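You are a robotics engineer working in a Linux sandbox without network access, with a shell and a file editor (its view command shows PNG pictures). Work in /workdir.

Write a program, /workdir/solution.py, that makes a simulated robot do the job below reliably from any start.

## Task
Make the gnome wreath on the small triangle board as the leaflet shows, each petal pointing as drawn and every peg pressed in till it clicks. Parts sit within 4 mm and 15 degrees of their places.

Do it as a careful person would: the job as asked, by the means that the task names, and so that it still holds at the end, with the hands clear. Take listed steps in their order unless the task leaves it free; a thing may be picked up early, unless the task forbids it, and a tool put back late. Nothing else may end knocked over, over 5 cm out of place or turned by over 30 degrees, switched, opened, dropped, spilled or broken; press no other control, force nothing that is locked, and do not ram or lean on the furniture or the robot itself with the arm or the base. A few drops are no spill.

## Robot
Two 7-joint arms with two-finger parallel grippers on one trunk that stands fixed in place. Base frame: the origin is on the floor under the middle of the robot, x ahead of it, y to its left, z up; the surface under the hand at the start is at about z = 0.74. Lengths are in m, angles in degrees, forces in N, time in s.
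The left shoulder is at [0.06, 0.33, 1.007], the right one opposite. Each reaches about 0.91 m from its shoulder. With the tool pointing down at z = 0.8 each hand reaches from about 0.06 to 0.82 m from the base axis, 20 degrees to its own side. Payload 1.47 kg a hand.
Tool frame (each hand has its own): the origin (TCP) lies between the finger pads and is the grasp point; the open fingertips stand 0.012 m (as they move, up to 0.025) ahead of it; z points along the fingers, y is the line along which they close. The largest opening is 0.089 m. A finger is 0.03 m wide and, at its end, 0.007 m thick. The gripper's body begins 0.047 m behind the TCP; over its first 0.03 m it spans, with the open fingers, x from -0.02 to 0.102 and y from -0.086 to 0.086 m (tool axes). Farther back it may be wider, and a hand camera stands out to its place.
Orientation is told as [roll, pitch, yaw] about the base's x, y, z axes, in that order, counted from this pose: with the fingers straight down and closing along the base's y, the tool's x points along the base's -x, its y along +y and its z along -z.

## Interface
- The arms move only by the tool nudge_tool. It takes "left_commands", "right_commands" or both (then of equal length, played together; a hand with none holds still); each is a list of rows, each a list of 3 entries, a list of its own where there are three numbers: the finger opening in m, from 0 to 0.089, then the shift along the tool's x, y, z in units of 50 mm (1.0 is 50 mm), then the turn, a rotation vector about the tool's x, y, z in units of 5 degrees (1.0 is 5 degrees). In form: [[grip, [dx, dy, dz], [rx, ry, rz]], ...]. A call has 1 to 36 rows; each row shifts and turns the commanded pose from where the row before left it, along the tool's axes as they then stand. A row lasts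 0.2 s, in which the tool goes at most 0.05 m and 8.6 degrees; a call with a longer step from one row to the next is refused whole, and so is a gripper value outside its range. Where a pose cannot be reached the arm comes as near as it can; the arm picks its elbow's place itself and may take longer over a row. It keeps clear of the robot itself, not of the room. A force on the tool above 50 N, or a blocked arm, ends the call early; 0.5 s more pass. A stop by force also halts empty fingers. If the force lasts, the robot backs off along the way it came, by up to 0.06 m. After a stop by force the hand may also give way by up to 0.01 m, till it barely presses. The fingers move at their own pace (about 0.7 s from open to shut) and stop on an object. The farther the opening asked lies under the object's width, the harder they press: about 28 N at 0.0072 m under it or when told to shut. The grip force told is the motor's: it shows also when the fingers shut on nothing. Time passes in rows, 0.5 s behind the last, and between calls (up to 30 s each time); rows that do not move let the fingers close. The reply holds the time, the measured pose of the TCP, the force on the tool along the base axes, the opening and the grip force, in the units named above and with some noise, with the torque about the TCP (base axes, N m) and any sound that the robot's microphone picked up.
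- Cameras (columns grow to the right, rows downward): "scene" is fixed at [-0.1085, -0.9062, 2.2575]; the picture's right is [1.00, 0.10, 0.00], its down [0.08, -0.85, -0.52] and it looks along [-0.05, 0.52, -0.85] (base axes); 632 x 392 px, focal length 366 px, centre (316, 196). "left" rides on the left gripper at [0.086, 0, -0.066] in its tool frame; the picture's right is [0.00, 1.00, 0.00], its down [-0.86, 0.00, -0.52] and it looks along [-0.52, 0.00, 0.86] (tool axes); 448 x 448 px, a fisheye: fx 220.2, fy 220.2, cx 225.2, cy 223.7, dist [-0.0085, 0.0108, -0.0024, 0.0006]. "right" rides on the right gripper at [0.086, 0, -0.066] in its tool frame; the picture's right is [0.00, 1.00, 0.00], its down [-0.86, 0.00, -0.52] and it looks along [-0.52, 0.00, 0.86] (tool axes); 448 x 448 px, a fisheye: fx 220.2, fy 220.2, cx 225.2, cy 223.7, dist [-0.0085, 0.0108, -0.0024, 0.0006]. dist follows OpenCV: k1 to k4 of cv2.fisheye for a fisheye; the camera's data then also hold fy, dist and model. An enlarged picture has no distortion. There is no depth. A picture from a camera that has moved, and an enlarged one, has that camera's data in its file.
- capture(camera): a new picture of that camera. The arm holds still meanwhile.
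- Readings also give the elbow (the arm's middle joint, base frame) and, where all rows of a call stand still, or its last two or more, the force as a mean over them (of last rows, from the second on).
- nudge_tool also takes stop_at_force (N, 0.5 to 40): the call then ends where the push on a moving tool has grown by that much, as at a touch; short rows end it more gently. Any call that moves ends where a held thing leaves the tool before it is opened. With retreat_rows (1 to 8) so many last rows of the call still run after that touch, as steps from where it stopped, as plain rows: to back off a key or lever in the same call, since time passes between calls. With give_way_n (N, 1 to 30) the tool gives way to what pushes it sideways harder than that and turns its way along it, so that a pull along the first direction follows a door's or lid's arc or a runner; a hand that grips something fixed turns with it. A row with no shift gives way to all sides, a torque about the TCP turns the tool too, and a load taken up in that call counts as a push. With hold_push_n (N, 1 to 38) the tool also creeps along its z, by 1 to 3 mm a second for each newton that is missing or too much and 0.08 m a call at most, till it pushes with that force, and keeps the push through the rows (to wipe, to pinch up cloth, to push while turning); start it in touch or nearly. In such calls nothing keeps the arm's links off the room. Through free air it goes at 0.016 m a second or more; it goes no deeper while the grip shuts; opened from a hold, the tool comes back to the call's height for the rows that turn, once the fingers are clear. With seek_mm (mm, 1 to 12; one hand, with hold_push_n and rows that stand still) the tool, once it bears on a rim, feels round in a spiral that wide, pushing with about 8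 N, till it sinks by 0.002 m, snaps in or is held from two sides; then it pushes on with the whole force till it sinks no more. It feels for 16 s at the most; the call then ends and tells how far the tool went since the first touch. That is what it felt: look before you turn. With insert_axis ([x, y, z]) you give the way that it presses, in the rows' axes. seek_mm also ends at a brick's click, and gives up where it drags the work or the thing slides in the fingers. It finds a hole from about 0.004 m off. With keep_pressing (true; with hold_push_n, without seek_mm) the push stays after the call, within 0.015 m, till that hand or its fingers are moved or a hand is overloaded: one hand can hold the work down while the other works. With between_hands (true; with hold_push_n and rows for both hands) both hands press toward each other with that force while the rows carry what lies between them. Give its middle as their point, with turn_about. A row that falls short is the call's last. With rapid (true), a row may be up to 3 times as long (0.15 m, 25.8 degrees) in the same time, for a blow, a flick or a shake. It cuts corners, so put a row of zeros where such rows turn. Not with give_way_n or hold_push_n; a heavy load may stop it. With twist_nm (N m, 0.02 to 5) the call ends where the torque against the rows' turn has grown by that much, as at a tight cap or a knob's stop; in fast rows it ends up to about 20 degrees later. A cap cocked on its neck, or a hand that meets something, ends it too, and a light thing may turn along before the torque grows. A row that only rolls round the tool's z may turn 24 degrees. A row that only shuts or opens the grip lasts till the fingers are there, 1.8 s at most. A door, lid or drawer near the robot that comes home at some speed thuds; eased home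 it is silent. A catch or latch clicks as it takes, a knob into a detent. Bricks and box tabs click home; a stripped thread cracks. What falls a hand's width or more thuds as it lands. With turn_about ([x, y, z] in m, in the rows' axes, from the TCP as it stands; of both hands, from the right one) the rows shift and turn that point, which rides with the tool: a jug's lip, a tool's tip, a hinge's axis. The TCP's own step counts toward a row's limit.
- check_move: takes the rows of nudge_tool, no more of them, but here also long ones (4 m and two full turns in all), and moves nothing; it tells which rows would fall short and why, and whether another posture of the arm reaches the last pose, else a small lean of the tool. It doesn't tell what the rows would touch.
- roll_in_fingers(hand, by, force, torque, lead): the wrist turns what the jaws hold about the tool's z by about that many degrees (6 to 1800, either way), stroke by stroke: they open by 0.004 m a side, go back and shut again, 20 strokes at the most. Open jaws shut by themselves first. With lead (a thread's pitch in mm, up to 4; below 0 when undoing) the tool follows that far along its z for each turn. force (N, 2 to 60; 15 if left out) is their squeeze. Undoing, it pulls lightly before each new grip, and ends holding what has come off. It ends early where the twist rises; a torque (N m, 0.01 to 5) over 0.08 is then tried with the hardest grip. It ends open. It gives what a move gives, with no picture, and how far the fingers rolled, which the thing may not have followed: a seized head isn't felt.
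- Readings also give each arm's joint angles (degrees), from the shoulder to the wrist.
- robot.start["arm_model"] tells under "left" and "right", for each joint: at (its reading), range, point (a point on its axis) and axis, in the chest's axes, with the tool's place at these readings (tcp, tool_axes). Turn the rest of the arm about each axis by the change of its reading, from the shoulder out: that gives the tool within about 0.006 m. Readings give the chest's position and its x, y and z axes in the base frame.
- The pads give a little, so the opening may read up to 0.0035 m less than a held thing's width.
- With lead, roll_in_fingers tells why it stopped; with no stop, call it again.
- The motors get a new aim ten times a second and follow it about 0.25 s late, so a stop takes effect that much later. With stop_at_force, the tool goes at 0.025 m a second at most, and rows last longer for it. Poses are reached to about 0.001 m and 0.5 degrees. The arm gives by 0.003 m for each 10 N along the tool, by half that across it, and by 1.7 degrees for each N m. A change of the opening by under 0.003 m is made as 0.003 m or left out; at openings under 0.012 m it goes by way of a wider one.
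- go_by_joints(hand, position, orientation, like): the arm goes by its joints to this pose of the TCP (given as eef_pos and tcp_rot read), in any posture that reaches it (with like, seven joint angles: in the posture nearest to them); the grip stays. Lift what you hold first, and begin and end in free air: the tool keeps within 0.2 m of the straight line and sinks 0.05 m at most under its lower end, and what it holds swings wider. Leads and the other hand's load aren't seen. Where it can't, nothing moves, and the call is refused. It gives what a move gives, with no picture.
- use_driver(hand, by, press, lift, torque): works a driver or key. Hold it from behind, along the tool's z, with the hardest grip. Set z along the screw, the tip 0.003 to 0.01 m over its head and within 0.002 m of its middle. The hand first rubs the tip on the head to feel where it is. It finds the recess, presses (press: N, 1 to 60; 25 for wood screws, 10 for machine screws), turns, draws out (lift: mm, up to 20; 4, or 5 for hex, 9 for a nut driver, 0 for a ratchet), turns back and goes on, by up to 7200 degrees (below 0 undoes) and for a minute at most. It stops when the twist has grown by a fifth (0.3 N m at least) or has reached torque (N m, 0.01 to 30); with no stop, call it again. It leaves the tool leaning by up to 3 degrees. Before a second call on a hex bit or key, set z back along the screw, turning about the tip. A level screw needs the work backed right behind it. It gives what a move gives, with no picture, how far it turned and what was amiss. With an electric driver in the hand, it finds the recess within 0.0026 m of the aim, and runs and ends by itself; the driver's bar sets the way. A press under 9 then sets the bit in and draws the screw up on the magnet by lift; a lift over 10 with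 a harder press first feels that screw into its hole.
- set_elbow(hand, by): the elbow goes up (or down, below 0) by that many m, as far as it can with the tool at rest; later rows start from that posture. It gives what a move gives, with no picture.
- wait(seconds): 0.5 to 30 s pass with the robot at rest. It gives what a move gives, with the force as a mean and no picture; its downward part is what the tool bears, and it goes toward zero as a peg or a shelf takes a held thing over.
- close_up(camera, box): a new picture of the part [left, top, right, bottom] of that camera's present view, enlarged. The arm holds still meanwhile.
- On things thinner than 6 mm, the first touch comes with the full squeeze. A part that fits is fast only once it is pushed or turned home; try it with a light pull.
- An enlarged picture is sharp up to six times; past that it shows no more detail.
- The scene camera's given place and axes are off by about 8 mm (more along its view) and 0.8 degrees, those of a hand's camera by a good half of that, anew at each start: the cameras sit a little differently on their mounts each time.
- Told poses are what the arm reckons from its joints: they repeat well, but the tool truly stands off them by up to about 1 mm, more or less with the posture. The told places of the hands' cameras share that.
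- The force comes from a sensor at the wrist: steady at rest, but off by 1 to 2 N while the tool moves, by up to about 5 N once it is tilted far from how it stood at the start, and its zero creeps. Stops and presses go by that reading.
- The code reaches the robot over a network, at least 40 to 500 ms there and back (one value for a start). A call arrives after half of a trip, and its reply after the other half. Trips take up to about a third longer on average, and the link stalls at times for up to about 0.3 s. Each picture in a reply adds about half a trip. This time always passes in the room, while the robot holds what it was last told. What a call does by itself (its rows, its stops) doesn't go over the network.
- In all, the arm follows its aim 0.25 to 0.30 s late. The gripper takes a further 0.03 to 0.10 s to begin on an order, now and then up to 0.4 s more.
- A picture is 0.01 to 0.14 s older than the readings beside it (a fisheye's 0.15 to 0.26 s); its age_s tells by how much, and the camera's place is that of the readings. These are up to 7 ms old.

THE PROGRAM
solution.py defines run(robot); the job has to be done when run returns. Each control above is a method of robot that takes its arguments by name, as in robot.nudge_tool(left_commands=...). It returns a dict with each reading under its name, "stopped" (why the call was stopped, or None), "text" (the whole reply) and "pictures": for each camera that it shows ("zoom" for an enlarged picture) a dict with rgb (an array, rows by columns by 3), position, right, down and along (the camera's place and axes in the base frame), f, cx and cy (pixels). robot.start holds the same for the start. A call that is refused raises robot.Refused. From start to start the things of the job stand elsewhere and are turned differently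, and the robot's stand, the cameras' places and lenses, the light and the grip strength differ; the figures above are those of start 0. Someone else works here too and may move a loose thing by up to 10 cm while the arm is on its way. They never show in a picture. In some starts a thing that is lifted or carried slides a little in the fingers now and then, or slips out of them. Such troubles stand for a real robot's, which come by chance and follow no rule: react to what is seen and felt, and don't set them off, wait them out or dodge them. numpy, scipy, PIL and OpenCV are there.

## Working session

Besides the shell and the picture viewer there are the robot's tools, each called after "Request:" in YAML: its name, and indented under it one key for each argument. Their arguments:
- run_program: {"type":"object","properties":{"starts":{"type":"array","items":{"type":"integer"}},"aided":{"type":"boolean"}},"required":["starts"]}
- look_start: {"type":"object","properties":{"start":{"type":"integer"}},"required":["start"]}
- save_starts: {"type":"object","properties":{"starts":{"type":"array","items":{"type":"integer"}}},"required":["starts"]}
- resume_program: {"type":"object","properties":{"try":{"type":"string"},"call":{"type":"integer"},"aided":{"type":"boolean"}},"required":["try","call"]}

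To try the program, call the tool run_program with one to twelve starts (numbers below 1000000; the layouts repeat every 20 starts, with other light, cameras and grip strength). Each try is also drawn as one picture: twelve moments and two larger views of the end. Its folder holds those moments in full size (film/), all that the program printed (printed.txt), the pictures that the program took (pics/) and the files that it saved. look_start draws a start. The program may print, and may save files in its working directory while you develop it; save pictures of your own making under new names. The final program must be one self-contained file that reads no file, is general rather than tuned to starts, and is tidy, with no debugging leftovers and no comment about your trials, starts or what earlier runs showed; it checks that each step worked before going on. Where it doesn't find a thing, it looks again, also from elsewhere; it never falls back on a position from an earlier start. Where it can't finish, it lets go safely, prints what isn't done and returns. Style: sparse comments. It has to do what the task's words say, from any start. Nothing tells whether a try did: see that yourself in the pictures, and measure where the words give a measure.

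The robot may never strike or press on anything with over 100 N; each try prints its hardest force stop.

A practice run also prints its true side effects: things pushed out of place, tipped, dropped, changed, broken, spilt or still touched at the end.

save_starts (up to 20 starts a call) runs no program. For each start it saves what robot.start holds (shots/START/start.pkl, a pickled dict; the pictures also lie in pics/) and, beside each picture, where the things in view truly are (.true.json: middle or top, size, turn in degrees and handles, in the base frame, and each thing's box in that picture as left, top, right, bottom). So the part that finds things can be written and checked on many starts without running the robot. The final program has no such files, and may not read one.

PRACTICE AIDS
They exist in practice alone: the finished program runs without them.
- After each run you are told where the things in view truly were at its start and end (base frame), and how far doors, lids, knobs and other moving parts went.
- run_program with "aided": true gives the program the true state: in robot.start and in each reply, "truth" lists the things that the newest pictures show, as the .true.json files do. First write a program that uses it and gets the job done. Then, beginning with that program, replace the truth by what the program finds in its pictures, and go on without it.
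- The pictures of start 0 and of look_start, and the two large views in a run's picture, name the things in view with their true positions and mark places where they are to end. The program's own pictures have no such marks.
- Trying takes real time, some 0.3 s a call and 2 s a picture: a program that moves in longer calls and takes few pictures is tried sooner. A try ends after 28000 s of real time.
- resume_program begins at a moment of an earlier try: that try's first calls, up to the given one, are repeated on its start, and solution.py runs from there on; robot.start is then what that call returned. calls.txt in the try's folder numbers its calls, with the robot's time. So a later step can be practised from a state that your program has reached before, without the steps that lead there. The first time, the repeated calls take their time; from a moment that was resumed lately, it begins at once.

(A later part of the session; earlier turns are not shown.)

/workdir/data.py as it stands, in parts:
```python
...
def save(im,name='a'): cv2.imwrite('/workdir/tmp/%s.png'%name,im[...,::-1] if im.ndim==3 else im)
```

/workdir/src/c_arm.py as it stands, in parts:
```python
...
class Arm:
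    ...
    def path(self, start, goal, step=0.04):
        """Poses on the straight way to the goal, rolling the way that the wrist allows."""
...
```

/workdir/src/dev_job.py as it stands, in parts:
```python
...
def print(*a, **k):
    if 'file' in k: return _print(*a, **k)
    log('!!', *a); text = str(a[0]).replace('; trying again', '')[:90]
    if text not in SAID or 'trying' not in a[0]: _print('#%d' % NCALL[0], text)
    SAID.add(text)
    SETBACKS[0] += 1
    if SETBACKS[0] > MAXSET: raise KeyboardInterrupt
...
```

Request:
run_program:
  starts: [102,103,105,108,110,111,114,115,116,118]

```text
start 102: the program ran to its end; ended at 1719 s after 799 calls; force stops 0; side effects: none; picture: runs/039_start102/film.png
truly, at the start (base frame, m): white peg petal middle [0.305, -0.35, 0.782], turned -90.0 degrees; white peg petal middle [0.359, -0.35, 0.782], turned -90.0 degrees; white peg petal middle [0.413, -0.35, 0.782], turned -90.0 degrees; white peg petal middle [0.548, -0.258, 0.768], turned -2.0 degrees; white peg petal middle [0.462, -0.268, 0.768], turned 177.0 degrees; white peg petal middle [0.627, -0.342, 0.765], turned -176.0 degrees; white peg petal middle [0.332, -0.457, 0.782], turned -90.0 degrees; white peg petal middle [0.386, -0.457, 0.782], turned -90.0 degrees; white peg petal middle [0.44, -0.457, 0.782], turned -90.0 degrees; white peg petal middle [0.494, -0.457, 0.782], turned -90.0 degrees; white peg petal middle [0.548, -0.457, 0.782], turned -90.0 degrees; red peg petal middle [0.301, 0.374, 0.768], turned -46.0 degrees; red peg petal middle [0.38, 0.32, 0.782], turned -90.0 degrees; red peg petal middle [0.44, 0.32, 0.782], turned -90.0 degrees; red peg petal middle [0.5, 0.32, 0.782], turned -90.0 degrees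; red peg petal middle [0.599, 0.335, 0.763], turned -132.0 degrees
truly, at the end (base frame, m): white peg petal middle [0.385, -0.134, 0.781], turned -90.0 degrees; white peg petal middle [0.506, -0.174, 0.781], turned -90.0 degrees; white peg petal middle [0.528, -0.214, 0.781], turned -90.0 degrees; white peg petal middle [0.439, -0.239, 0.781], turned -91.0 degrees; white peg petal middle [0.351, -0.214, 0.781], turned -90.0 degrees; white peg petal middle [0.484, -0.227, 0.781], turned -90.0 degrees; white peg petal middle [0.494, -0.134, 0.781], turned -90.0 degrees; white peg petal middle [0.373, -0.174, 0.781], turned -90.0 degrees; white peg petal middle [0.461, -0.187, 0.781], turned -90.0 degrees; white peg petal middle [0.396, -0.227, 0.781], turned -90.0 degrees; white peg petal middle [0.417, -0.187, 0.781], turned -90.0 degrees; red peg petal middle [0.392, 0.016, 0.781], turned -88.0 degrees; red peg petal middle [0.483, 0.016, 0.781], turned -87.0 degrees; red peg petal middle [0.416, 0.056, 0.781], turned -90.0 degrees; red peg petal middle [0.44, 0.016, 0.781], turned -91.0 degrees; red peg petal middle [0.462, 0.057, 0.781], turned -89.0 degrees
The wreath is done.

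start 103: the program ran to its end; ended at 1563 s after 775 calls; force stops 0; side effects: none; picture: runs/039_start103/film.png
truly, at the start (base frame, m): white peg petal middle [0.355, -0.25, 0.782], turned -90.0 degrees; white peg petal middle [0.409, -0.25, 0.782], turned -90.0 degrees; white peg petal middle [0.463, -0.25, 0.782], turned -90.0 degrees; white peg petal middle [0.517, -0.25, 0.782], turned -90.0 degrees; white peg petal middle [0.571, -0.25, 0.782], turned -90.0 degrees; white peg petal middle [0.654, -0.354, 0.748], turned 108.0 degrees; white peg petal middle [0.382, -0.357, 0.782], turned -90.0 degrees; white peg petal middle [0.436, -0.357, 0.782], turned -90.0 degrees; white peg petal middle [0.49, -0.357, 0.782], turned -90.0 degrees; white peg petal middle [0.544, -0.357, 0.782], turned -90.0 degrees; white peg petal middle [0.549, -0.142, 0.766], turned 149.0 degrees; red peg petal middle [0.37, 0.42, 0.782], turned -90.0 degrees; red peg petal middle [0.43, 0.42, 0.782], turned -90.0 degrees; red peg petal middle [0.49, 0.42, 0.782], turned -90.0 degrees; red peg petal middle [0.55, 0.42, 0.782], turned -90.0 degrees; red peg petal middle [0.664, 0.443, 0.749], turned -155.0 degrees
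truly, at the end (base frame, m): white peg petal middle [0.546, -0.031, 0.781], turned -90.0 degrees; white peg petal middle [0.558, -0.071, 0.781], turned -90.0 degrees; white peg petal middle [0.514, -0.085, 0.781], turned -90.0 degrees; white peg petal middle [0.536, -0.124, 0.781], turned -90.0 degrees; white peg petal middle [0.492, -0.137, 0.781], turned -90.0 degrees; white peg petal middle [0.448, -0.125, 0.781], turned -90.0 degrees; white peg petal middle [0.439, -0.032, 0.781], turned -89.0 degrees; white peg petal middle [0.426, -0.072, 0.781], turned -90.0 degrees; white peg petal middle [0.471, -0.085, 0.781], turned -89.0 degrees; white peg petal middle [0.58, -0.111, 0.781], turned -90.0 degrees; white peg petal middle [0.403, -0.112, 0.781], turned -91.0 degrees; red peg petal middle [0.536, 0.119, 0.781], turned -87.0 degrees; red peg petal middle [0.515, 0.159, 0.781], turned -90.0 degrees; red peg petal middle [0.467, 0.159, 0.781], turned -88.0 degrees; red peg petal middle [0.491, 0.119, 0.781], turned -89.0 degrees; red peg petal middle [0.445, 0.119, 0.781], turned -89.0 degrees
The wreath is done.

start 105: the program ran to its end; ended at 1759 s after 769 calls; force stops 0; side effects: none; picture: runs/039_start105/film.png
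truly, at the start (base frame, m): white peg petal middle [0.255, -0.3, 0.782], turned -90.0 degrees; white peg petal middle [0.309, -0.3, 0.782], turned -90.0 degrees; white peg petal middle [0.363, -0.3, 0.782], turned -90.0 degrees; white peg petal middle [0.417, -0.3, 0.782], turned -90.0 degrees; white peg petal middle [0.539, -0.227, 0.761], turned 159.0 degrees; white peg petal middle [0.583, -0.373, 0.744], turned -106.0 degrees; white peg petal middle [0.282, -0.407, 0.782], turned -90.0 degrees; white peg petal middle [0.335, -0.2, 0.768], turned -176.0 degrees; white peg petal middle [0.39, -0.407, 0.782], turned -90.0 degrees; white peg petal middle [0.444, -0.407, 0.782], turned -90.0 degrees; white peg petal middle [0.498, -0.407, 0.782], turned -90.0 degrees; red peg petal middle [0.27, 0.37, 0.782], turned -90.0 degrees; red peg petal middle [0.33, 0.37, 0.782], turned -90.0 degrees; red peg petal middle [0.39, 0.37, 0.782], turned -90.0 degrees; red peg petal middle [0.45, 0.37, 0.782], turned -90.0 degrees; red peg petal middle [0.551, 0.401, 0.761], turned 4.0 degrees
truly, at the end (base frame, m): white peg petal middle [0.339, -0.084, 0.781], turned -89.0 degrees; white peg petal middle [0.326, -0.124, 0.781], turned -90.0 degrees; white peg petal middle [0.37, -0.137, 0.781], turned -90.0 degrees; white peg petal middle [0.304, -0.164, 0.781], turned -90.0 degrees; white peg petal middle [0.348, -0.177, 0.781], turned -90.0 degrees; white peg petal middle [0.392, -0.189, 0.781], turned -90.0 degrees; white peg petal middle [0.446, -0.084, 0.781], turned -90.0 degrees; white peg petal middle [0.436, -0.177, 0.781], turned -90.0 degrees; white peg petal middle [0.458, -0.124, 0.781], turned -91.0 degrees; white peg petal middle [0.414, -0.137, 0.781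], turned -90.0 degrees; white peg petal middle [0.48, -0.164, 0.781], turned -90.0 degrees; red peg petal middle [0.345, 0.067, 0.781], turned -88.0 degrees; red peg petal middle [0.438, 0.066, 0.781], turned -89.0 degrees; red peg petal middle [0.391, 0.067, 0.781], turned -89.0 degrees; red peg petal middle [0.416, 0.107, 0.781], turned -91.0 degrees; red peg petal middle [0.37, 0.107, 0.781], turned -91.0 degrees
The wreath is done.

start 108: the program ran to its end; ended at 1595 s after 748 calls; force stops 0; side effects: none; picture: runs/039_start108/film.png
truly, at the start (base frame, m): white peg petal middle [0.291, -0.3, 0.768], turned -77.0 degrees; white peg petal middle [0.359, -0.35, 0.782], turned -90.0 degrees; white peg petal middle [0.413, -0.35, 0.782], turned -90.0 degrees; white peg petal middle [0.467, -0.35, 0.782], turned -90.0 degrees; white peg petal middle [0.521, -0.35, 0.782], turned -90.0 degrees; white peg petal middle [0.575, -0.35, 0.782], turned -90.0 degrees; white peg petal middle [0.332, -0.457, 0.782], turned -90.0 degrees; white peg petal middle [0.386, -0.457, 0.782], turned -90.0 degrees; white peg petal middle [0.475, -0.257, 0.768], turned -7.0 degrees; white peg petal middle [0.494, -0.457, 0.782], turned -90.0 degrees; white peg petal middle [0.583, -0.454, 0.771], turned -8.0 degrees; red peg petal middle [0.32, 0.32, 0.782], turned -90.0 degrees; red peg petal middle [0.38, 0.32, 0.782], turned -90.0 degrees; red peg petal middle [0.44, 0.32, 0.782], turned -90.0 degrees; red peg petal middle [0.5, 0.32, 0.782], turned -90.0 degrees; red peg petal middle [0.56, 0.32, 0.782], turned -90.0 degrees
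truly, at the end (base frame, m): white peg petal middle [0.444, -0.239, 0.781], turned -89.0 degrees; white peg petal middle [0.497, -0.134, 0.781], turned -90.0 degrees; white peg petal middle [0.531, -0.214, 0.781], turned -90.0 degrees; white peg petal middle [0.356, -0.215, 0.781], turned -89.0 degrees; white peg petal middle [0.488, -0.227, 0.781], turned -90.0 degrees; white peg petal middle [0.465, -0.187, 0.781], turned -90.0 degrees; white peg petal middle [0.389, -0.135, 0.781], turned -90.0 degrees; white peg petal middle [0.377, -0.175, 0.781], turned -90.0 degrees; white peg petal middle [0.398, -0.228, 0.781], turned -91.0 degrees; white peg petal middle [0.421, -0.188, 0.781], turned -90.0 degrees; white peg petal middle [0.509, -0.174, 0.781], turned -91.0 degrees; red peg petal middle [0.397, 0.016, 0.781], turned -89.0 degrees; red peg petal middle [0.489, 0.016, 0.781], turned -89.0 degrees; red peg petal middle [0.443, 0.016, 0.781], turned -89.0 degrees; red peg petal middle [0.467, 0.056, 0.781], turned -91.0 degrees; red peg petal middle [0.42, 0.056, 0.781], turned -90.0 degrees
The wreath is done.

start 110: the program ran to its end; ended at 2059 s after 896 calls; force stops 0; side effects: none; picture: runs/039_start110/film.png
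truly, at the start (base frame, m): white peg petal middle [0.255, -0.4, 0.782], turned -90.0 degrees; white peg petal middle [0.309, -0.4, 0.782], turned -90.0 degrees; white peg petal middle [0.363, -0.4, 0.782], turned -90.0 degrees; white peg petal middle [0.33, -0.311, 0.769], turned 164.0 degrees; white peg petal middle [0.471, -0.4, 0.782], turned -90.0 degrees; white peg petal middle [0.547, -0.33, 0.761], turned 143.0 degrees; white peg petal middle [0.282, -0.507, 0.782], turned -90.0 degrees; white peg petal middle [0.336, -0.507, 0.782], turned -90.0 degrees; white peg petal middle [0.39, -0.507, 0.782], turned -90.0 degrees; white peg petal middle [0.444, -0.507, 0.782], turned -90.0 degrees; white peg petal middle [0.555, -0.496, 0.768], turned -28.0 degrees; red peg petal middle [0.27, 0.27, 0.782], turned -90.0 degrees; red peg petal middle [0.33, 0.27, 0.782], turned -90.0 degrees; red peg petal middle [0.39, 0.27, 0.782], turned -90.0 degrees; red peg petal middle [0.45, 0.27, 0.782], turned -90.0 degrees; red peg petal middle [0.609, 0.261, 0.743], turned -113.0 degrees
truly, at the end (base frame, m): white peg petal middle [0.335, -0.183, 0.781], turned -89.0 degrees; white peg petal middle [0.324, -0.223, 0.781], turned -90.0 degrees; white peg petal middle [0.412, -0.235, 0.781], turned -89.0 degrees; white peg petal middle [0.435, -0.275, 0.781], turned -89.0 degrees; white peg petal middle [0.478, -0.261, 0.781], turned -89.0 degrees; white peg petal middle [0.348, -0.276, 0.781], turned -87.0 degrees; white peg petal middle [0.443, -0.181, 0.781], turned -89.0 degrees; white peg petal middle [0.456, -0.221, 0.781], turned -90.0 degrees; white peg petal middle [0.368, -0.235, 0.781], turned -90.0 degrees; white peg petal middle [0.302, -0.263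, 0.781], turned -90.0 degrees; white peg petal middle [0.391, -0.287, 0.781], turned -90.0 degrees; red peg petal middle [0.341, -0.032, 0.781], turned -89.0 degrees; red peg petal middle [0.433, -0.031, 0.781], turned -89.0 degrees; red peg petal middle [0.364, 0.008, 0.781], turned -89.0 degrees; red peg petal middle [0.388, -0.032, 0.781], turned -89.0 degrees; red peg petal middle [0.41, 0.009, 0.781], turned -89.0 degrees
The wreath is done.

start 111: the program ran to its end; ended at 1960 s after 914 calls; force stops 0; side effects: none; picture: runs/039_start111/film.png
truly, at the start (base frame, m): white peg petal middle [0.355, -0.35, 0.782], turned -90.0 degrees; white peg petal middle [0.409, -0.35, 0.782], turned -90.0 degrees; white peg petal middle [0.53, -0.261, 0.768], turned 13.0 degrees; white peg petal middle [0.517, -0.35, 0.782], turned -90.0 degrees; white peg petal middle [0.571, -0.35, 0.782], turned -90.0 degrees; white peg petal middle [0.696, -0.314, 0.759], turned -67.0 degrees; white peg petal middle [0.382, -0.457, 0.782], turned -90.0 degrees; white peg petal middle [0.436, -0.457, 0.782], turned -90.0 degrees; white peg petal middle [0.49, -0.457, 0.782], turned -90.0 degrees; white peg petal middle [0.544, -0.457, 0.782], turned -90.0 degrees; white peg petal middle [0.653, -0.455, 0.761], turned -143.0 degrees; red peg petal middle [0.37, 0.32, 0.782], turned -90.0 degrees; red peg petal middle [0.43, 0.32, 0.782], turned -90.0 degrees; red peg petal middle [0.49, 0.32, 0.782], turned -90.0 degrees; red peg petal middle [0.55, 0.32, 0.782], turned -90.0 degrees; red peg petal middle [0.658, 0.315, 0.749], turned 125.0 degrees
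truly, at the end (base frame, m): white peg petal middle [0.437, -0.134, 0.781], turned -90.0 degrees; white peg petal middle [0.402, -0.214, 0.781], turned -90.0 degrees; white peg petal middle [0.446, -0.227, 0.781], turned -90.0 degrees; white peg petal middle [0.512, -0.187, 0.781], turned -91.0 degrees; white peg petal middle [0.578, -0.215, 0.781], turned -90.0 degrees; white peg petal middle [0.489, -0.239, 0.781], turned -92.0 degrees; white peg petal middle [0.545, -0.135, 0.781], turned -90.0 degrees; white peg petal middle [0.424, -0.174, 0.781], turned -90.0 degrees; white peg petal middle [0.468, -0.187, 0.781], turned -92.0 degrees; white peg petal middle [0.557, -0.175, 0.781], turned -89.0 degrees; white peg petal middle [0.534, -0.228, 0.781], turned -90.0 degrees; red peg petal middle [0.537, 0.016, 0.781], turned -89.0 degrees; red peg petal middle [0.49, 0.016, 0.781], turned -88.0 degrees; red peg petal middle [0.515, 0.056, 0.781], turned -90.0 degrees; red peg petal middle [0.469, 0.056, 0.781], turned -90.0 degrees; red peg petal middle [0.445, 0.016, 0.781], turned -90.0 degrees
nudge_tool was refused (row 1 steps farther than a row can; nothing moved); trying again
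the white petal slipped out; trying again
the white petal slipped out; trying again
the white petal slipped out; trying again
the right hand didn't get where it was sent; trying again
The wreath is done.

start 114: the program ran to its end; ended at 1517 s after 735 calls; force stops 0; side effects: none; picture: runs/039_start114/film.png
truly, at the start (base frame, m): white peg petal middle [0.255, -0.35, 0.782], turned -90.0 degrees; white peg petal middle [0.309, -0.35, 0.782], turned -90.0 degrees; white peg petal middle [0.363, -0.35, 0.782], turned -90.0 degrees; white peg petal middle [0.417, -0.35, 0.782], turned -90.0 degrees; white peg petal middle [0.471, -0.35, 0.782], turned -90.0 degrees; white peg petal middle [0.567, -0.353, 0.76], turned 75.0 degrees; white peg petal middle [0.282, -0.457, 0.782], turned -90.0 degrees; white peg petal middle [0.336, -0.457, 0.782], turned -90.0 degrees; white peg petal middle [0.39, -0.457, 0.782], turned -90.0 degrees; white peg petal middle [0.444, -0.457, 0.782], turned -90.0 degrees; white peg petal middle [0.58, -0.444, 0.757], turned -114.0 degrees; red peg petal middle [0.27, 0.32, 0.782], turned -90.0 degrees; red peg petal middle [0.33, 0.32, 0.782], turned -90.0 degrees; red peg petal middle [0.39, 0.32, 0.782], turned -90.0 degrees; red peg petal middle [0.45, 0.32, 0.782], turned -90.0 degrees; red peg petal middle [0.594, 0.267, 0.757], turned 108.0 degrees
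truly, at the end (base frame, m): white peg petal middle [0.339, -0.134, 0.781], turned -89.0 degrees; white peg petal middle [0.461, -0.171, 0.781], turned -89.0 degrees; white peg petal middle [0.417, -0.185, 0.781], turned -89.0 degrees; white peg petal middle [0.483, -0.211, 0.781], turned -89.0 degrees; white peg petal middle [0.352, -0.227, 0.781], turned -89.0 degrees; white peg petal middle [0.396, -0.238, 0.781], turned -89.0 degrees; white peg petal middle [0.448, -0.132, 0.781], turned -88.0 degrees; white peg petal middle [0.328, -0.175, 0.781], turned -89.0 degrees; white peg petal middle [0.373, -0.186, 0.781], turned -89.0 degrees; white peg petal middle [0.308, -0.215, 0.781], turned -89.0 degrees; white peg petal middle [0.44, -0.225, 0.781], turned -89.0 degrees; red peg petal middle [0.343, 0.016, 0.781], turned -87.0 degrees; red peg petal middle [0.435, 0.019, 0.781], turned -88.0 degrees; red peg petal middle [0.389, 0.017, 0.781], turned -87.0 degrees; red peg petal middle [0.366, 0.057, 0.781], turned -89.0 degrees; red peg petal middle [0.412, 0.058, 0.781], turned -89.0 degrees
The wreath is done.

start 115: the program ran to its end; ended at 2024 s after 930 calls; force stops 0; side effects: none; picture: runs/039_start115/film.png
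truly, at the start (base frame, m): white peg petal middle [0.305, -0.25, 0.782], turned -90.0 degrees; white peg petal middle [0.359, -0.25, 0.782], turned -90.0 degrees; white peg petal middle [0.358, -0.152, 0.768], turned -165.0 degrees; white peg petal middle [0.438, -0.221, 0.773], turned -103.0 degrees; white peg petal middle [0.516, -0.168, 0.768], turned 0.0 degrees; white peg petal middle [0.619, -0.278, 0.759], turned 57.0 degrees; white peg petal middle [0.262, -0.33, 0.763], turned -143.0 degrees; white peg petal middle [0.386, -0.357, 0.782], turned -90.0 degrees; white peg petal middle [0.44, -0.357, 0.782], turned -90.0 degrees; white peg petal middle [0.505, -0.273, 0.768], turned 32.0 degrees; white peg petal middle [0.548, -0.357, 0.782], turned -90.0 degrees; red peg petal middle [0.32, 0.42, 0.782], turned -90.0 degrees; red peg petal middle [0.38, 0.42, 0.782], turned -90.0 degrees; red peg petal middle [0.44, 0.42, 0.782], turned -90.0 degrees; red peg petal middle [0.5, 0.42, 0.782], turned -90.0 degrees; red peg petal middle [0.565, 0.444, 0.768], turned 119.0 degrees
truly, at the end (base frame, m): white peg petal middle [0.505, -0.075, 0.781], turned -90.0 degrees; white peg petal middle [0.386, -0.034, 0.781], turned -90.0 degrees; white peg petal middle [0.439, -0.139, 0.781], turned -91.0 degrees; white peg petal middle [0.527, -0.115, 0.781], turned -90.0 degrees; white peg petal middle [0.395, -0.127, 0.781], turned -91.0 degrees; white peg petal middle [0.418, -0.087, 0.781], turned -90.0 degrees; white peg petal middle [0.373, -0.074, 0.781], turned -91.0 degrees; white peg petal middle [0.494, -0.034, 0.781], turned -90.0 degrees; white peg petal middle [0.483, -0.127, 0.781], turned -90.0 degrees; white peg petal middle [0.351, -0.114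, 0.781], turned -90.0 degrees; white peg petal middle [0.462, -0.087, 0.781], turned -90.0 degrees; red peg petal middle [0.394, 0.117, 0.781], turned -89.0 degrees; red peg petal middle [0.487, 0.116, 0.781], turned -91.0 degrees; red peg petal middle [0.44, 0.116, 0.781], turned -90.0 degrees; red peg petal middle [0.464, 0.156, 0.781], turned -91.0 degrees; red peg petal middle [0.418, 0.156, 0.781], turned -91.0 degrees
the white petal slipped out; trying again
the red petal slipped out; trying again
The wreath is done.

start 116: the program ran to its end; ended at 2075 s after 864 calls; force stops 0; side effects: none; picture: runs/039_start116/film.png
truly, at the start (base frame, m): white peg petal middle [0.255, -0.4, 0.782], turned -90.0 degrees; white peg petal middle [0.34, -0.298, 0.768], turned -4.0 degrees; white peg petal middle [0.363, -0.4, 0.782], turned -90.0 degrees; white peg petal middle [0.417, -0.4, 0.782], turned -90.0 degrees; white peg petal middle [0.459, -0.308, 0.768], turned -8.0 degrees; white peg petal middle [0.579, -0.459, 0.758], turned 6.0 degrees; white peg petal middle [0.282, -0.507, 0.782], turned -90.0 degrees; white peg petal middle [0.336, -0.507, 0.782], turned -90.0 degrees; white peg petal middle [0.39, -0.507, 0.782], turned -90.0 degrees; white peg petal middle [0.444, -0.507, 0.782], turned -90.0 degrees; white peg petal middle [0.498, -0.507, 0.782], turned -90.0 degrees; red peg petal middle [0.27, 0.27, 0.782], turned -90.0 degrees; red peg petal middle [0.33, 0.27, 0.782], turned -90.0 degrees; red peg petal middle [0.39, 0.27, 0.782], turned -90.0 degrees; red peg petal middle [0.45, 0.27, 0.782], turned -90.0 degrees; red peg petal middle [0.583, 0.235, 0.761], turned 24.0 degrees
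truly, at the end (base frame, m): white peg petal middle [0.337, -0.185, 0.781], turned -91.0 degrees; white peg petal middle [0.436, -0.277, 0.781], turned -90.0 degrees; white peg petal middle [0.37, -0.238, 0.781], turned -90.0 degrees; white peg petal middle [0.392, -0.289, 0.781], turned -91.0 degrees; white peg petal middle [0.48, -0.264, 0.781], turned -90.0 degrees; white peg petal middle [0.304, -0.265, 0.781], turned -90.0 degrees; white peg petal middle [0.446, -0.184, 0.781], turned -90.0 degrees; white peg petal middle [0.326, -0.225, 0.781], turned -90.0 degrees; white peg petal middle [0.458, -0.224, 0.781], turned -90.0 degrees; white peg petal middle [0.414, -0.237, 0.781], turned -90.0 degrees; white peg petal middle [0.348, -0.278, 0.781], turned -90.0 degrees; red peg petal middle [0.345, -0.034, 0.781], turned -89.0 degrees; red peg petal middle [0.435, -0.034, 0.781], turned -86.0 degrees; red peg petal middle [0.368, 0.006, 0.781], turned -90.0 degrees; red peg petal middle [0.392, -0.034, 0.781], turned -90.0 degrees; red peg petal middle [0.414, 0.006, 0.781], turned -90.0 degrees
The wreath is done.

start 118: the program ran to its end; ended at 1810 s after 820 calls; force stops 0; side effects: none; picture: runs/039_start118/film.png
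truly, at the start (base frame, m): white peg petal middle [0.255, -0.4, 0.782], turned -90.0 degrees; white peg petal middle [0.309, -0.4, 0.782], turned -90.0 degrees; white peg petal middle [0.363, -0.4, 0.782], turned -90.0 degrees; white peg petal middle [0.438, -0.32, 0.753], turned -27.0 degrees; white peg petal middle [0.343, -0.307, 0.768], turned 177.0 degrees; white peg petal middle [0.581, -0.465, 0.757], turned -101.0 degrees; white peg petal middle [0.282, -0.507, 0.782], turned -90.0 degrees; white peg petal middle [0.336, -0.507, 0.782], turned -90.0 degrees; white peg petal middle [0.39, -0.507, 0.782], turned -90.0 degrees; white peg petal middle [0.444, -0.507, 0.782], turned -90.0 degrees; white peg petal middle [0.498, -0.427, 0.753], turned 31.0 degrees; red peg petal middle [0.27, 0.27, 0.782], turned -90.0 degrees; red peg petal middle [0.33, 0.27, 0.782], turned -90.0 degrees; red peg petal middle [0.39, 0.27, 0.782], turned -90.0 degrees; red peg petal middle [0.45, 0.27, 0.782], turned -90.0 degrees; red peg petal middle [0.543, 0.271, 0.768], turned -111.0 degrees
truly, at the end (base frame, m): white peg petal middle [0.326, -0.223, 0.781], turned -89.0 degrees; white peg petal middle [0.369, -0.236, 0.781], turned -90.0 degrees; white peg petal middle [0.347, -0.276, 0.781], turned -90.0 degrees; white peg petal middle [0.436, -0.276, 0.781], turned -88.0 degrees; white peg petal middle [0.479, -0.263, 0.781], turned -91.0 degrees; white peg petal middle [0.391, -0.288, 0.781], turned -90.0 degrees; white peg petal middle [0.457, -0.223, 0.781], turned -90.0 degrees; white peg petal middle [0.413, -0.236, 0.781], turned -90.0 degrees; white peg petal middle [0.303, -0.263, 0.781], turned -89.0 degrees; white peg petal middle [0.445, -0.183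, 0.781], turned -90.0 degrees; white peg petal middle [0.337, -0.183, 0.781], turned -90.0 degrees; red peg petal middle [0.345, -0.032, 0.781], turned -89.0 degrees; red peg petal middle [0.436, -0.032, 0.781], turned -89.0 degrees; red peg petal middle [0.391, -0.032, 0.781], turned -90.0 degrees; red peg petal middle [0.368, 0.008, 0.781], turned -90.0 degrees; red peg petal middle [0.414, 0.008, 0.781], turned -90.0 degrees
The wreath is done.
```

```bash
cd /workdir && cmp solution.py sol_039.py && echo same; ls runs/039_start111 runs/039_start111/film; ls runs/039_start111/pics | tail -4; tail -12 runs/039_start111/calls.txt | cut -c1-160; python3 -c "
from PIL import Image; import glob
print(Image.open('runs/039_start111/film.png').size)
for f in sorted(glob.glob('runs/039_start111/film/*'))[-4:]: print(f, Image.open(f).size)"
```

```text
same
runs/039_start111:
calls.txt
film
film.png
pics
printed.txt
solution.py

runs/039_start111/film:
00_0s.png
01_55s.png
02_108s.png
03_181s.png
04_292s.png
05_460s.png
06_709s.png
07_922s.png
08_1135s.png
09_1326s.png
10_1635s.png
11_1960s.png
968_zoom.json
968_zoom.png
971_zoom.json
971_zoom.png
902 1932.6 s close_up
903 1936.1 s nudge_tool
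904 1942.6 s nudge_tool
905 1942.8 s close_up
906 1944.3 s nudge_tool
907 1947.7 s nudge_tool
908 1948.9 s nudge_tool
909 1950.1 s nudge_tool
910 1951.7 s nudge_tool
911 1953.0 s nudge_tool
912 1957.3 s nudge_tool
913 1959.4 s go_by_joints
(1280, 1000)
runs/039_start111/film/08_1135s.png (640, 400)
runs/039_start111/film/09_1326s.png (640, 400)
runs/039_start111/film/10_1635s.png (640, 400)
runs/039_start111/film/11_1960s.png (640, 400)
```

View /workdir/runs/039_start111/film.png

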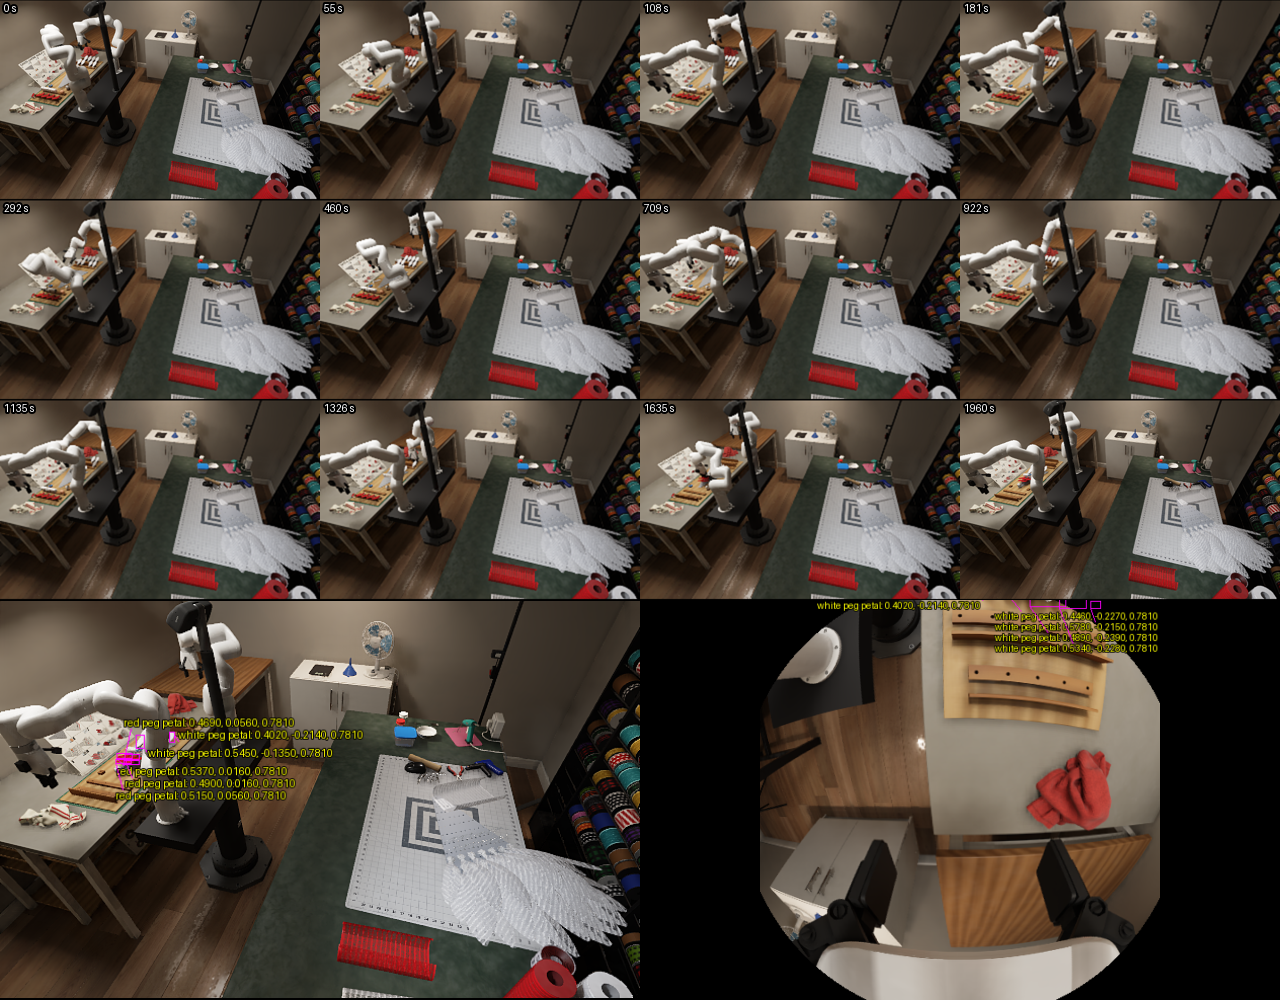

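```bash
cd /workdir && python3 - <<'E'
from PIL import Image, ImageDraw
import glob,os,re
S=[102,103,105,108,110,111,114,115,116,118]
M=Image.new('RGB',(5*390,2*390))
for k,s in enumerate(S):
    fs=sorted(glob.glob('runs/039_start%d/pics/*_zoom.png'%s),key=lambda f:int(os.path.basename(f).split('_')[0]))
    im=Image.open(fs[-1]).convert('RGB'); print(s,len(fs),fs[-1][-14:],im.size)
    im=im.resize((390,390)); ImageDraw.Draw(im).text((4,4),str(s),fill='yellow'); M.paste(im,(k%5*390,k//5*390))
M.save('tmp/last039.png')
E
cat src/dev_resume.py src/dev_r68.py; cat fin.py
```

```text
102 196 s/853_zoom.png (448, 448)
103 184 s/826_zoom.png (448, 448)
105 192 s/825_zoom.png (448, 448)
108 181 s/803_zoom.png (448, 448)
110 210 s/954_zoom.png (448, 448)
111 225 s/971_zoom.png (448, 448)
114 179 s/787_zoom.png (448, 448)
115 234 s/987_zoom.png (448, 448)
116 210 s/922_zoom.png (448, 448)
118 201 s/874_zoom.png (448, 448)


def _build(self):
    """dev: carry on from a recorded state"""
    import pickle
    run_dir, call, edit = RESUME
    f = open(run_dir + '/rec.pkl', 'rb'); d = None
    while True:
        try: r = pickle.load(f)
        except EOFError: break
        if r['call'] > call: break
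        d = r.get('scene', d)
        if r['tag'] == 'stock':
            for v in r['views']:
                arm = getattr(self.hands, v['side']); arm.mount, arm.cast = v['mount'], v['cast']
    s = self.scene = Scene(d['kit']); s.board = d['board']; s.clutter = d['clutter']
    s.leaflet = [(LEAFLET_ROOM, T) for c, T in d['leaflet']]
    s.parts = [Part(p['kind'], p['T'], p['state']) for p in d['parts']]
    self.hands.caught = len(s.having('placed'))
    edit(self)
    for _ in range(2 * len(PLACES)):
        for kind, places in self.scene.vacancies()[:1]:
            self.fill(kind, min(places, key=lambda place: len(self.in_the_way(kind, place))))
Job.build = _build
_run2 = run
def run(robot):
    import pickle
    first = pickle.load(open('/workdir/shots/%s/start.pkl' % RESUME[0].split('start')[-1], 'rb'))
    for k, v in first.items():
        if k in ('pictures', 'arm_model') or k not in robot.start: robot.start[k] = v
    _run2(robot)
def _edit(job):
    for p in job.scene.parts:
        if p.kind == 'snowflake':
            p.state, p.T = 'dropped', shift([0.53, 0.06, 0.76])
        elif p.state != 'placed':
            print('state', p.kind, p.state)
RESUME = '/workdir/runs/031_start68', 726, _edit
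# fin.py run start... : one final view per start
exec(open('data5.py').read())
import sys
ims=[]
for s in sys.argv[2:]:
    f=open('runs/%s_start%s/rec.pkl'%(sys.argv[1],s),'rb');R=None
    while True:
        try: r=pickle.load(f)
        except Exception: break
        if r['tag']=='final': R=r
    if R is None: print(s,'no final');continue
    r=_un(R);sc=scene_of(r['scene']);vs=r['views'];out=[]
    for p in sc.having('placed'):
        if 'petal' in p.kind: continue
        fit=track(p.solid,p.T,vs,sc.things(p.middle,.1,p),(4,3,2,1.5),(1,1,1,.05,.05,1,0))
        d=apply(fit.T,p.solid.middle)-p.middle
        out.append('%s %.2f xy%.1f z%+.1f'%(p.kind[:4],fit.score,np.linalg.norm(d[:2])/MM,d[2]/MM))
    print(s,' | '.join(out))
    v=min(vs,key=lambda v:np.linalg.norm(v.eye-apply(sc.board,[0,0.05,0])))
    xs,ys=np.meshgrid(np.arange(-.14,.14,.001),np.arange(.25,-.26,-.001))
    im=v.sample(v.rgb,apply(sc.board,np.dstack([xs,ys,0*xs+.02])))
    cv2.putText(im,s,(5,25),0,.8,(255,255,0),2);ims.append(im)
while len(ims)%5 and len(ims)>5: ims.append(ims[0]*0)
cv2.imwrite('tmp/a.png',np.vstack([np.hstack(ims[k:k+5]) for k in range(0,len(ims),5)])[...,::-1])
```

View /workdir/tmp/last039.png

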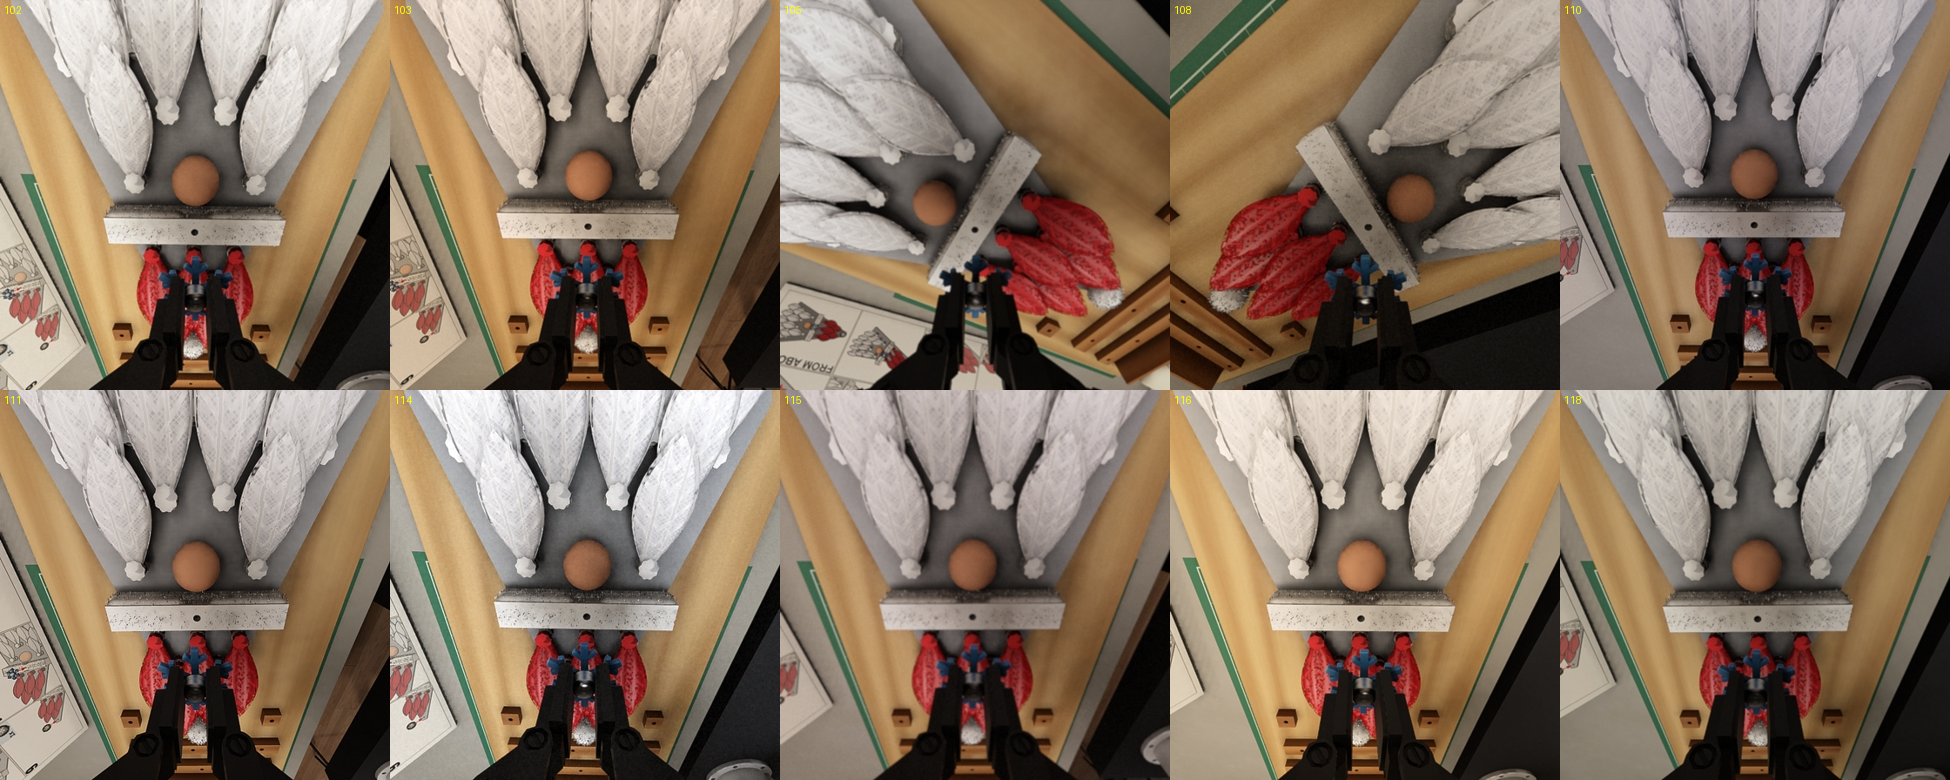

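```bash
cd /workdir && python3 - <<'E'
from PIL import Image, ImageDraw
import glob
S=[102,103,105,108,110,111,114,115,116,118]
M=Image.new('RGB',(3*640,4*400))
for k,s in enumerate(S):
    im=Image.open(sorted(glob.glob('runs/039_start%d/film/11_*'%s))[0]).convert('RGB')
    ImageDraw.Draw(im).text((4,20),str(s),fill='yellow'); M.paste(im,(k%3*640,k//3*400))
M.save('tmp/end039.png')
E
for s in 102 103 105 108 110 111 114 115 116 118; do echo "$s: $(tac runs/039_start$s/calls.txt | awk '/close_up/{exit} {n++} END{print n}') calls after the last picture; $(tail -1 runs/039_start$s/printed.txt)"; done
```

```text
102: 8 calls after the last picture; The wreath is done.
103: 8 calls after the last picture; The wreath is done.
105: 7 calls after the last picture; The wreath is done.
108: 8 calls after the last picture; The wreath is done.
110: 8 calls after the last picture; The wreath is done.
111: 8 calls after the last picture; The wreath is done.
114: 7 calls after the last picture; The wreath is done.
115: 7 calls after the last picture; The wreath is done.
116: 8 calls after the last picture; The wreath is done.
118: 8 calls after the last picture; The wreath is done.
```

View /workdir/tmp/end039.png

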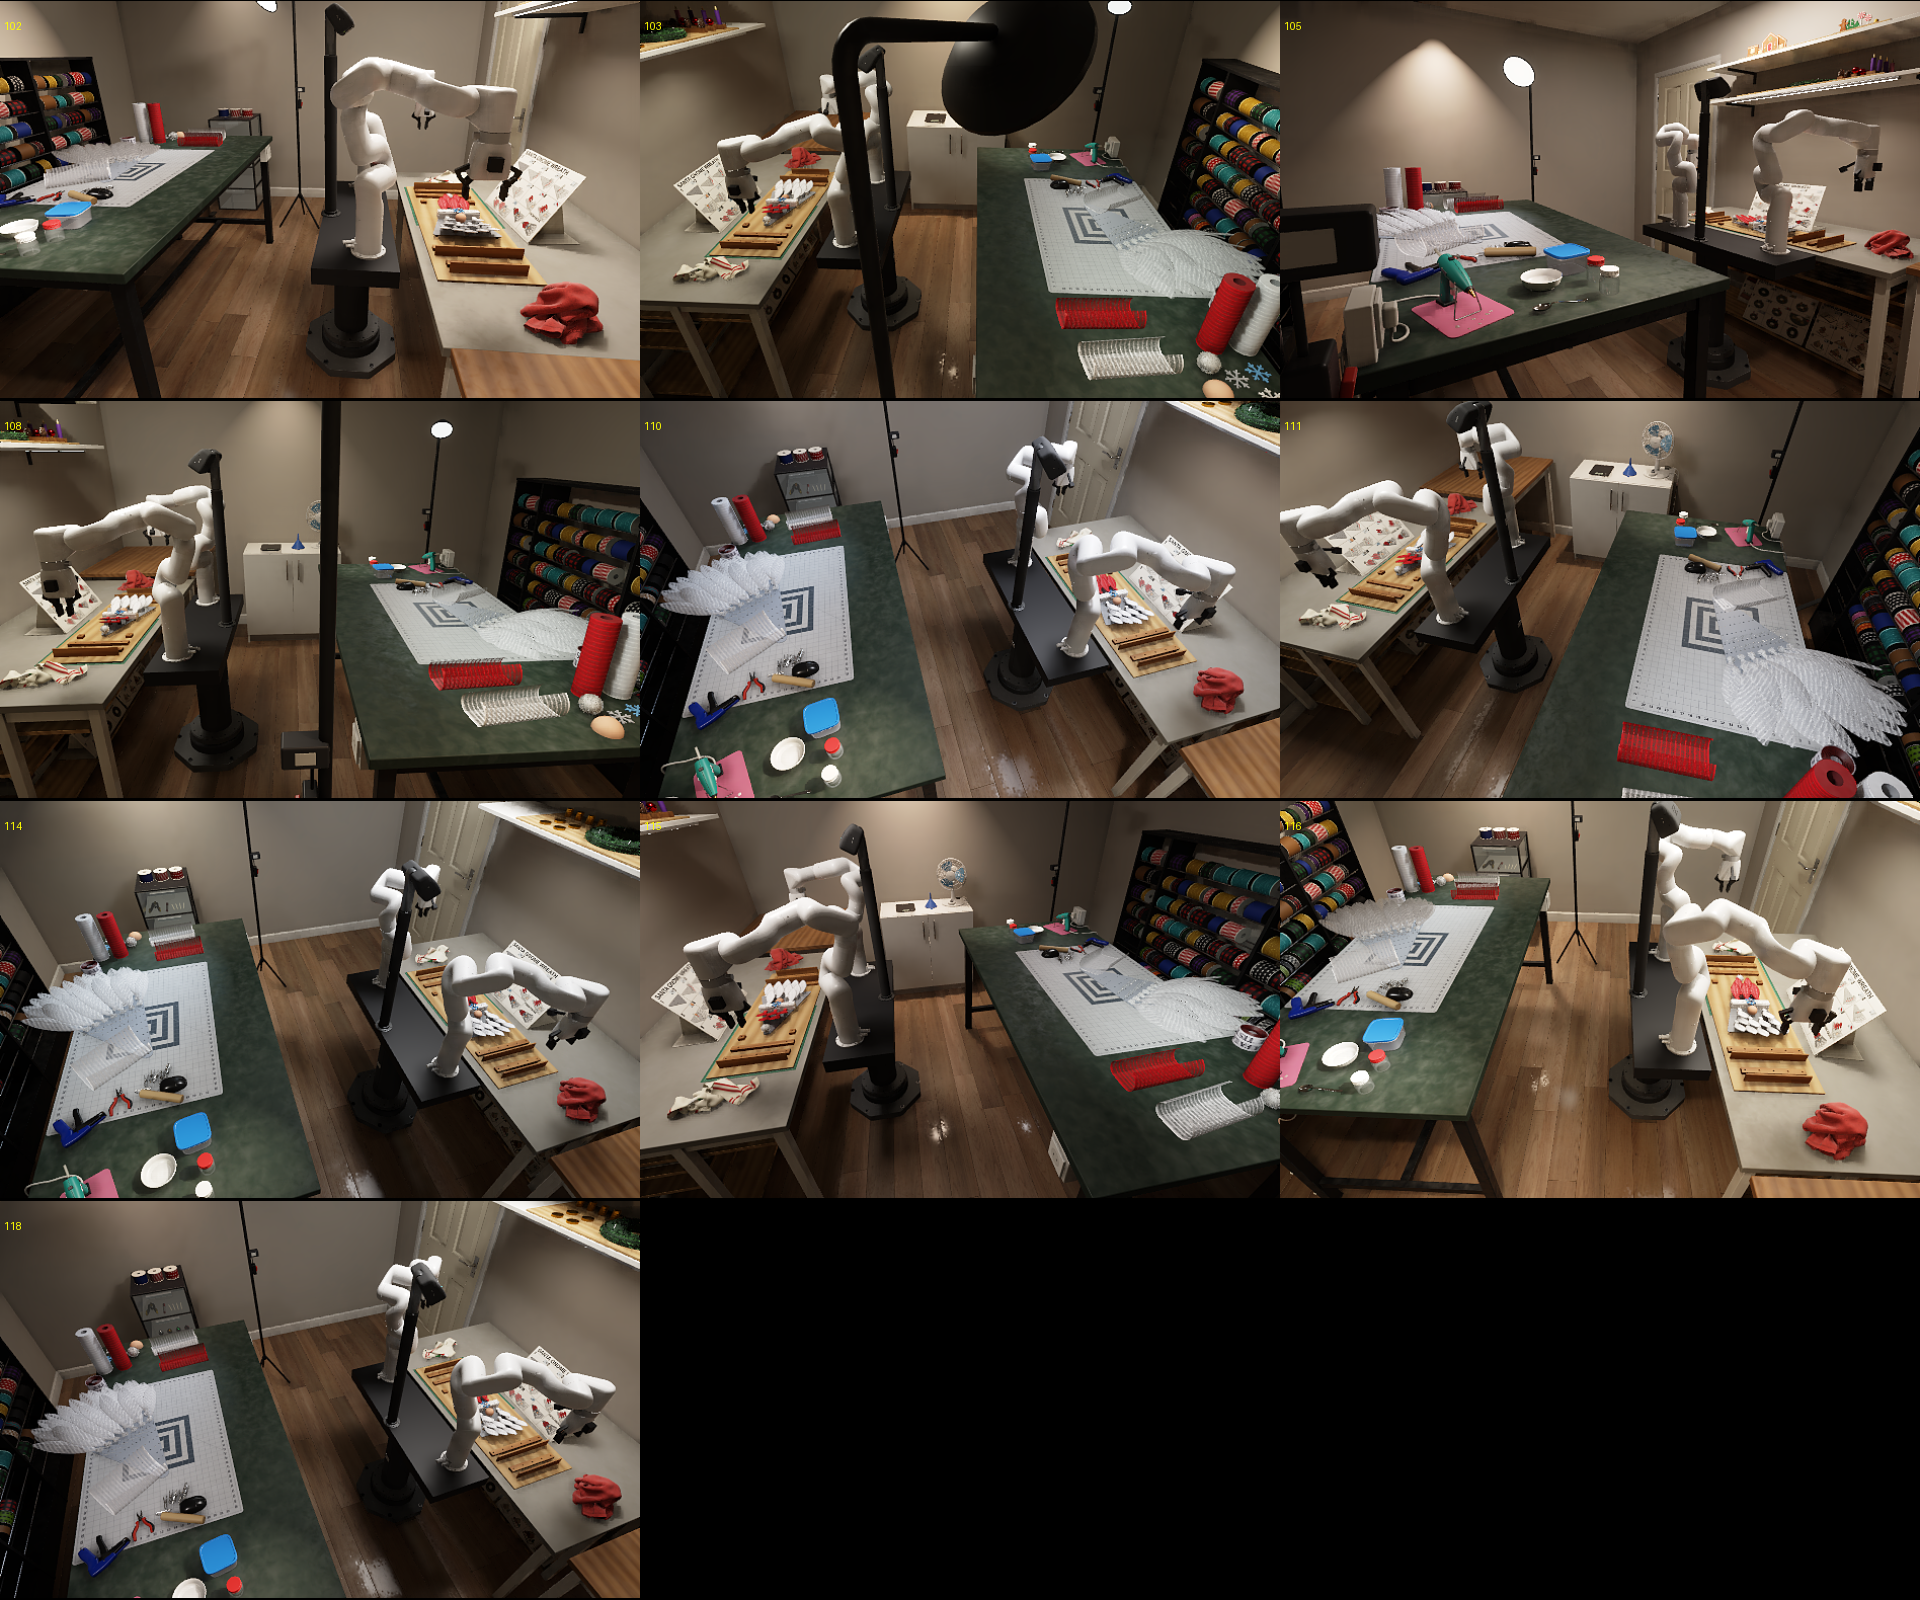

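```bash
cd /workdir && python3 - <<'E'
from PIL import Image, ImageDraw
S=[102,103,105,108,110,111,114,115,116,118]
C=[(465,215),(785,200),(1755,222),(125,612),(1118,602),(1412,555),(485,1012),(782,1002),(1752,1008),(492,1415)]
E_=Image.open('tmp/end039.png'); M=Image.new('RGB',(5*380,2*380))
for k,(s,(x,y)) in enumerate(zip(S,C)):
    im=E_.crop((x-36,y-36,x+36,y+36)).resize((380,380),Image.LANCZOS); ImageDraw.Draw(im).text((4,4),str(s),fill='yellow'); M.paste(im,(k%5*380,k//5*380))
M.save('tmp/end039_zoom.png')
E
cmp solution.py runs/039_start118/solution.py && echo "solution.py is the file that ran"
```

```text
solution.py is the file that ran
```

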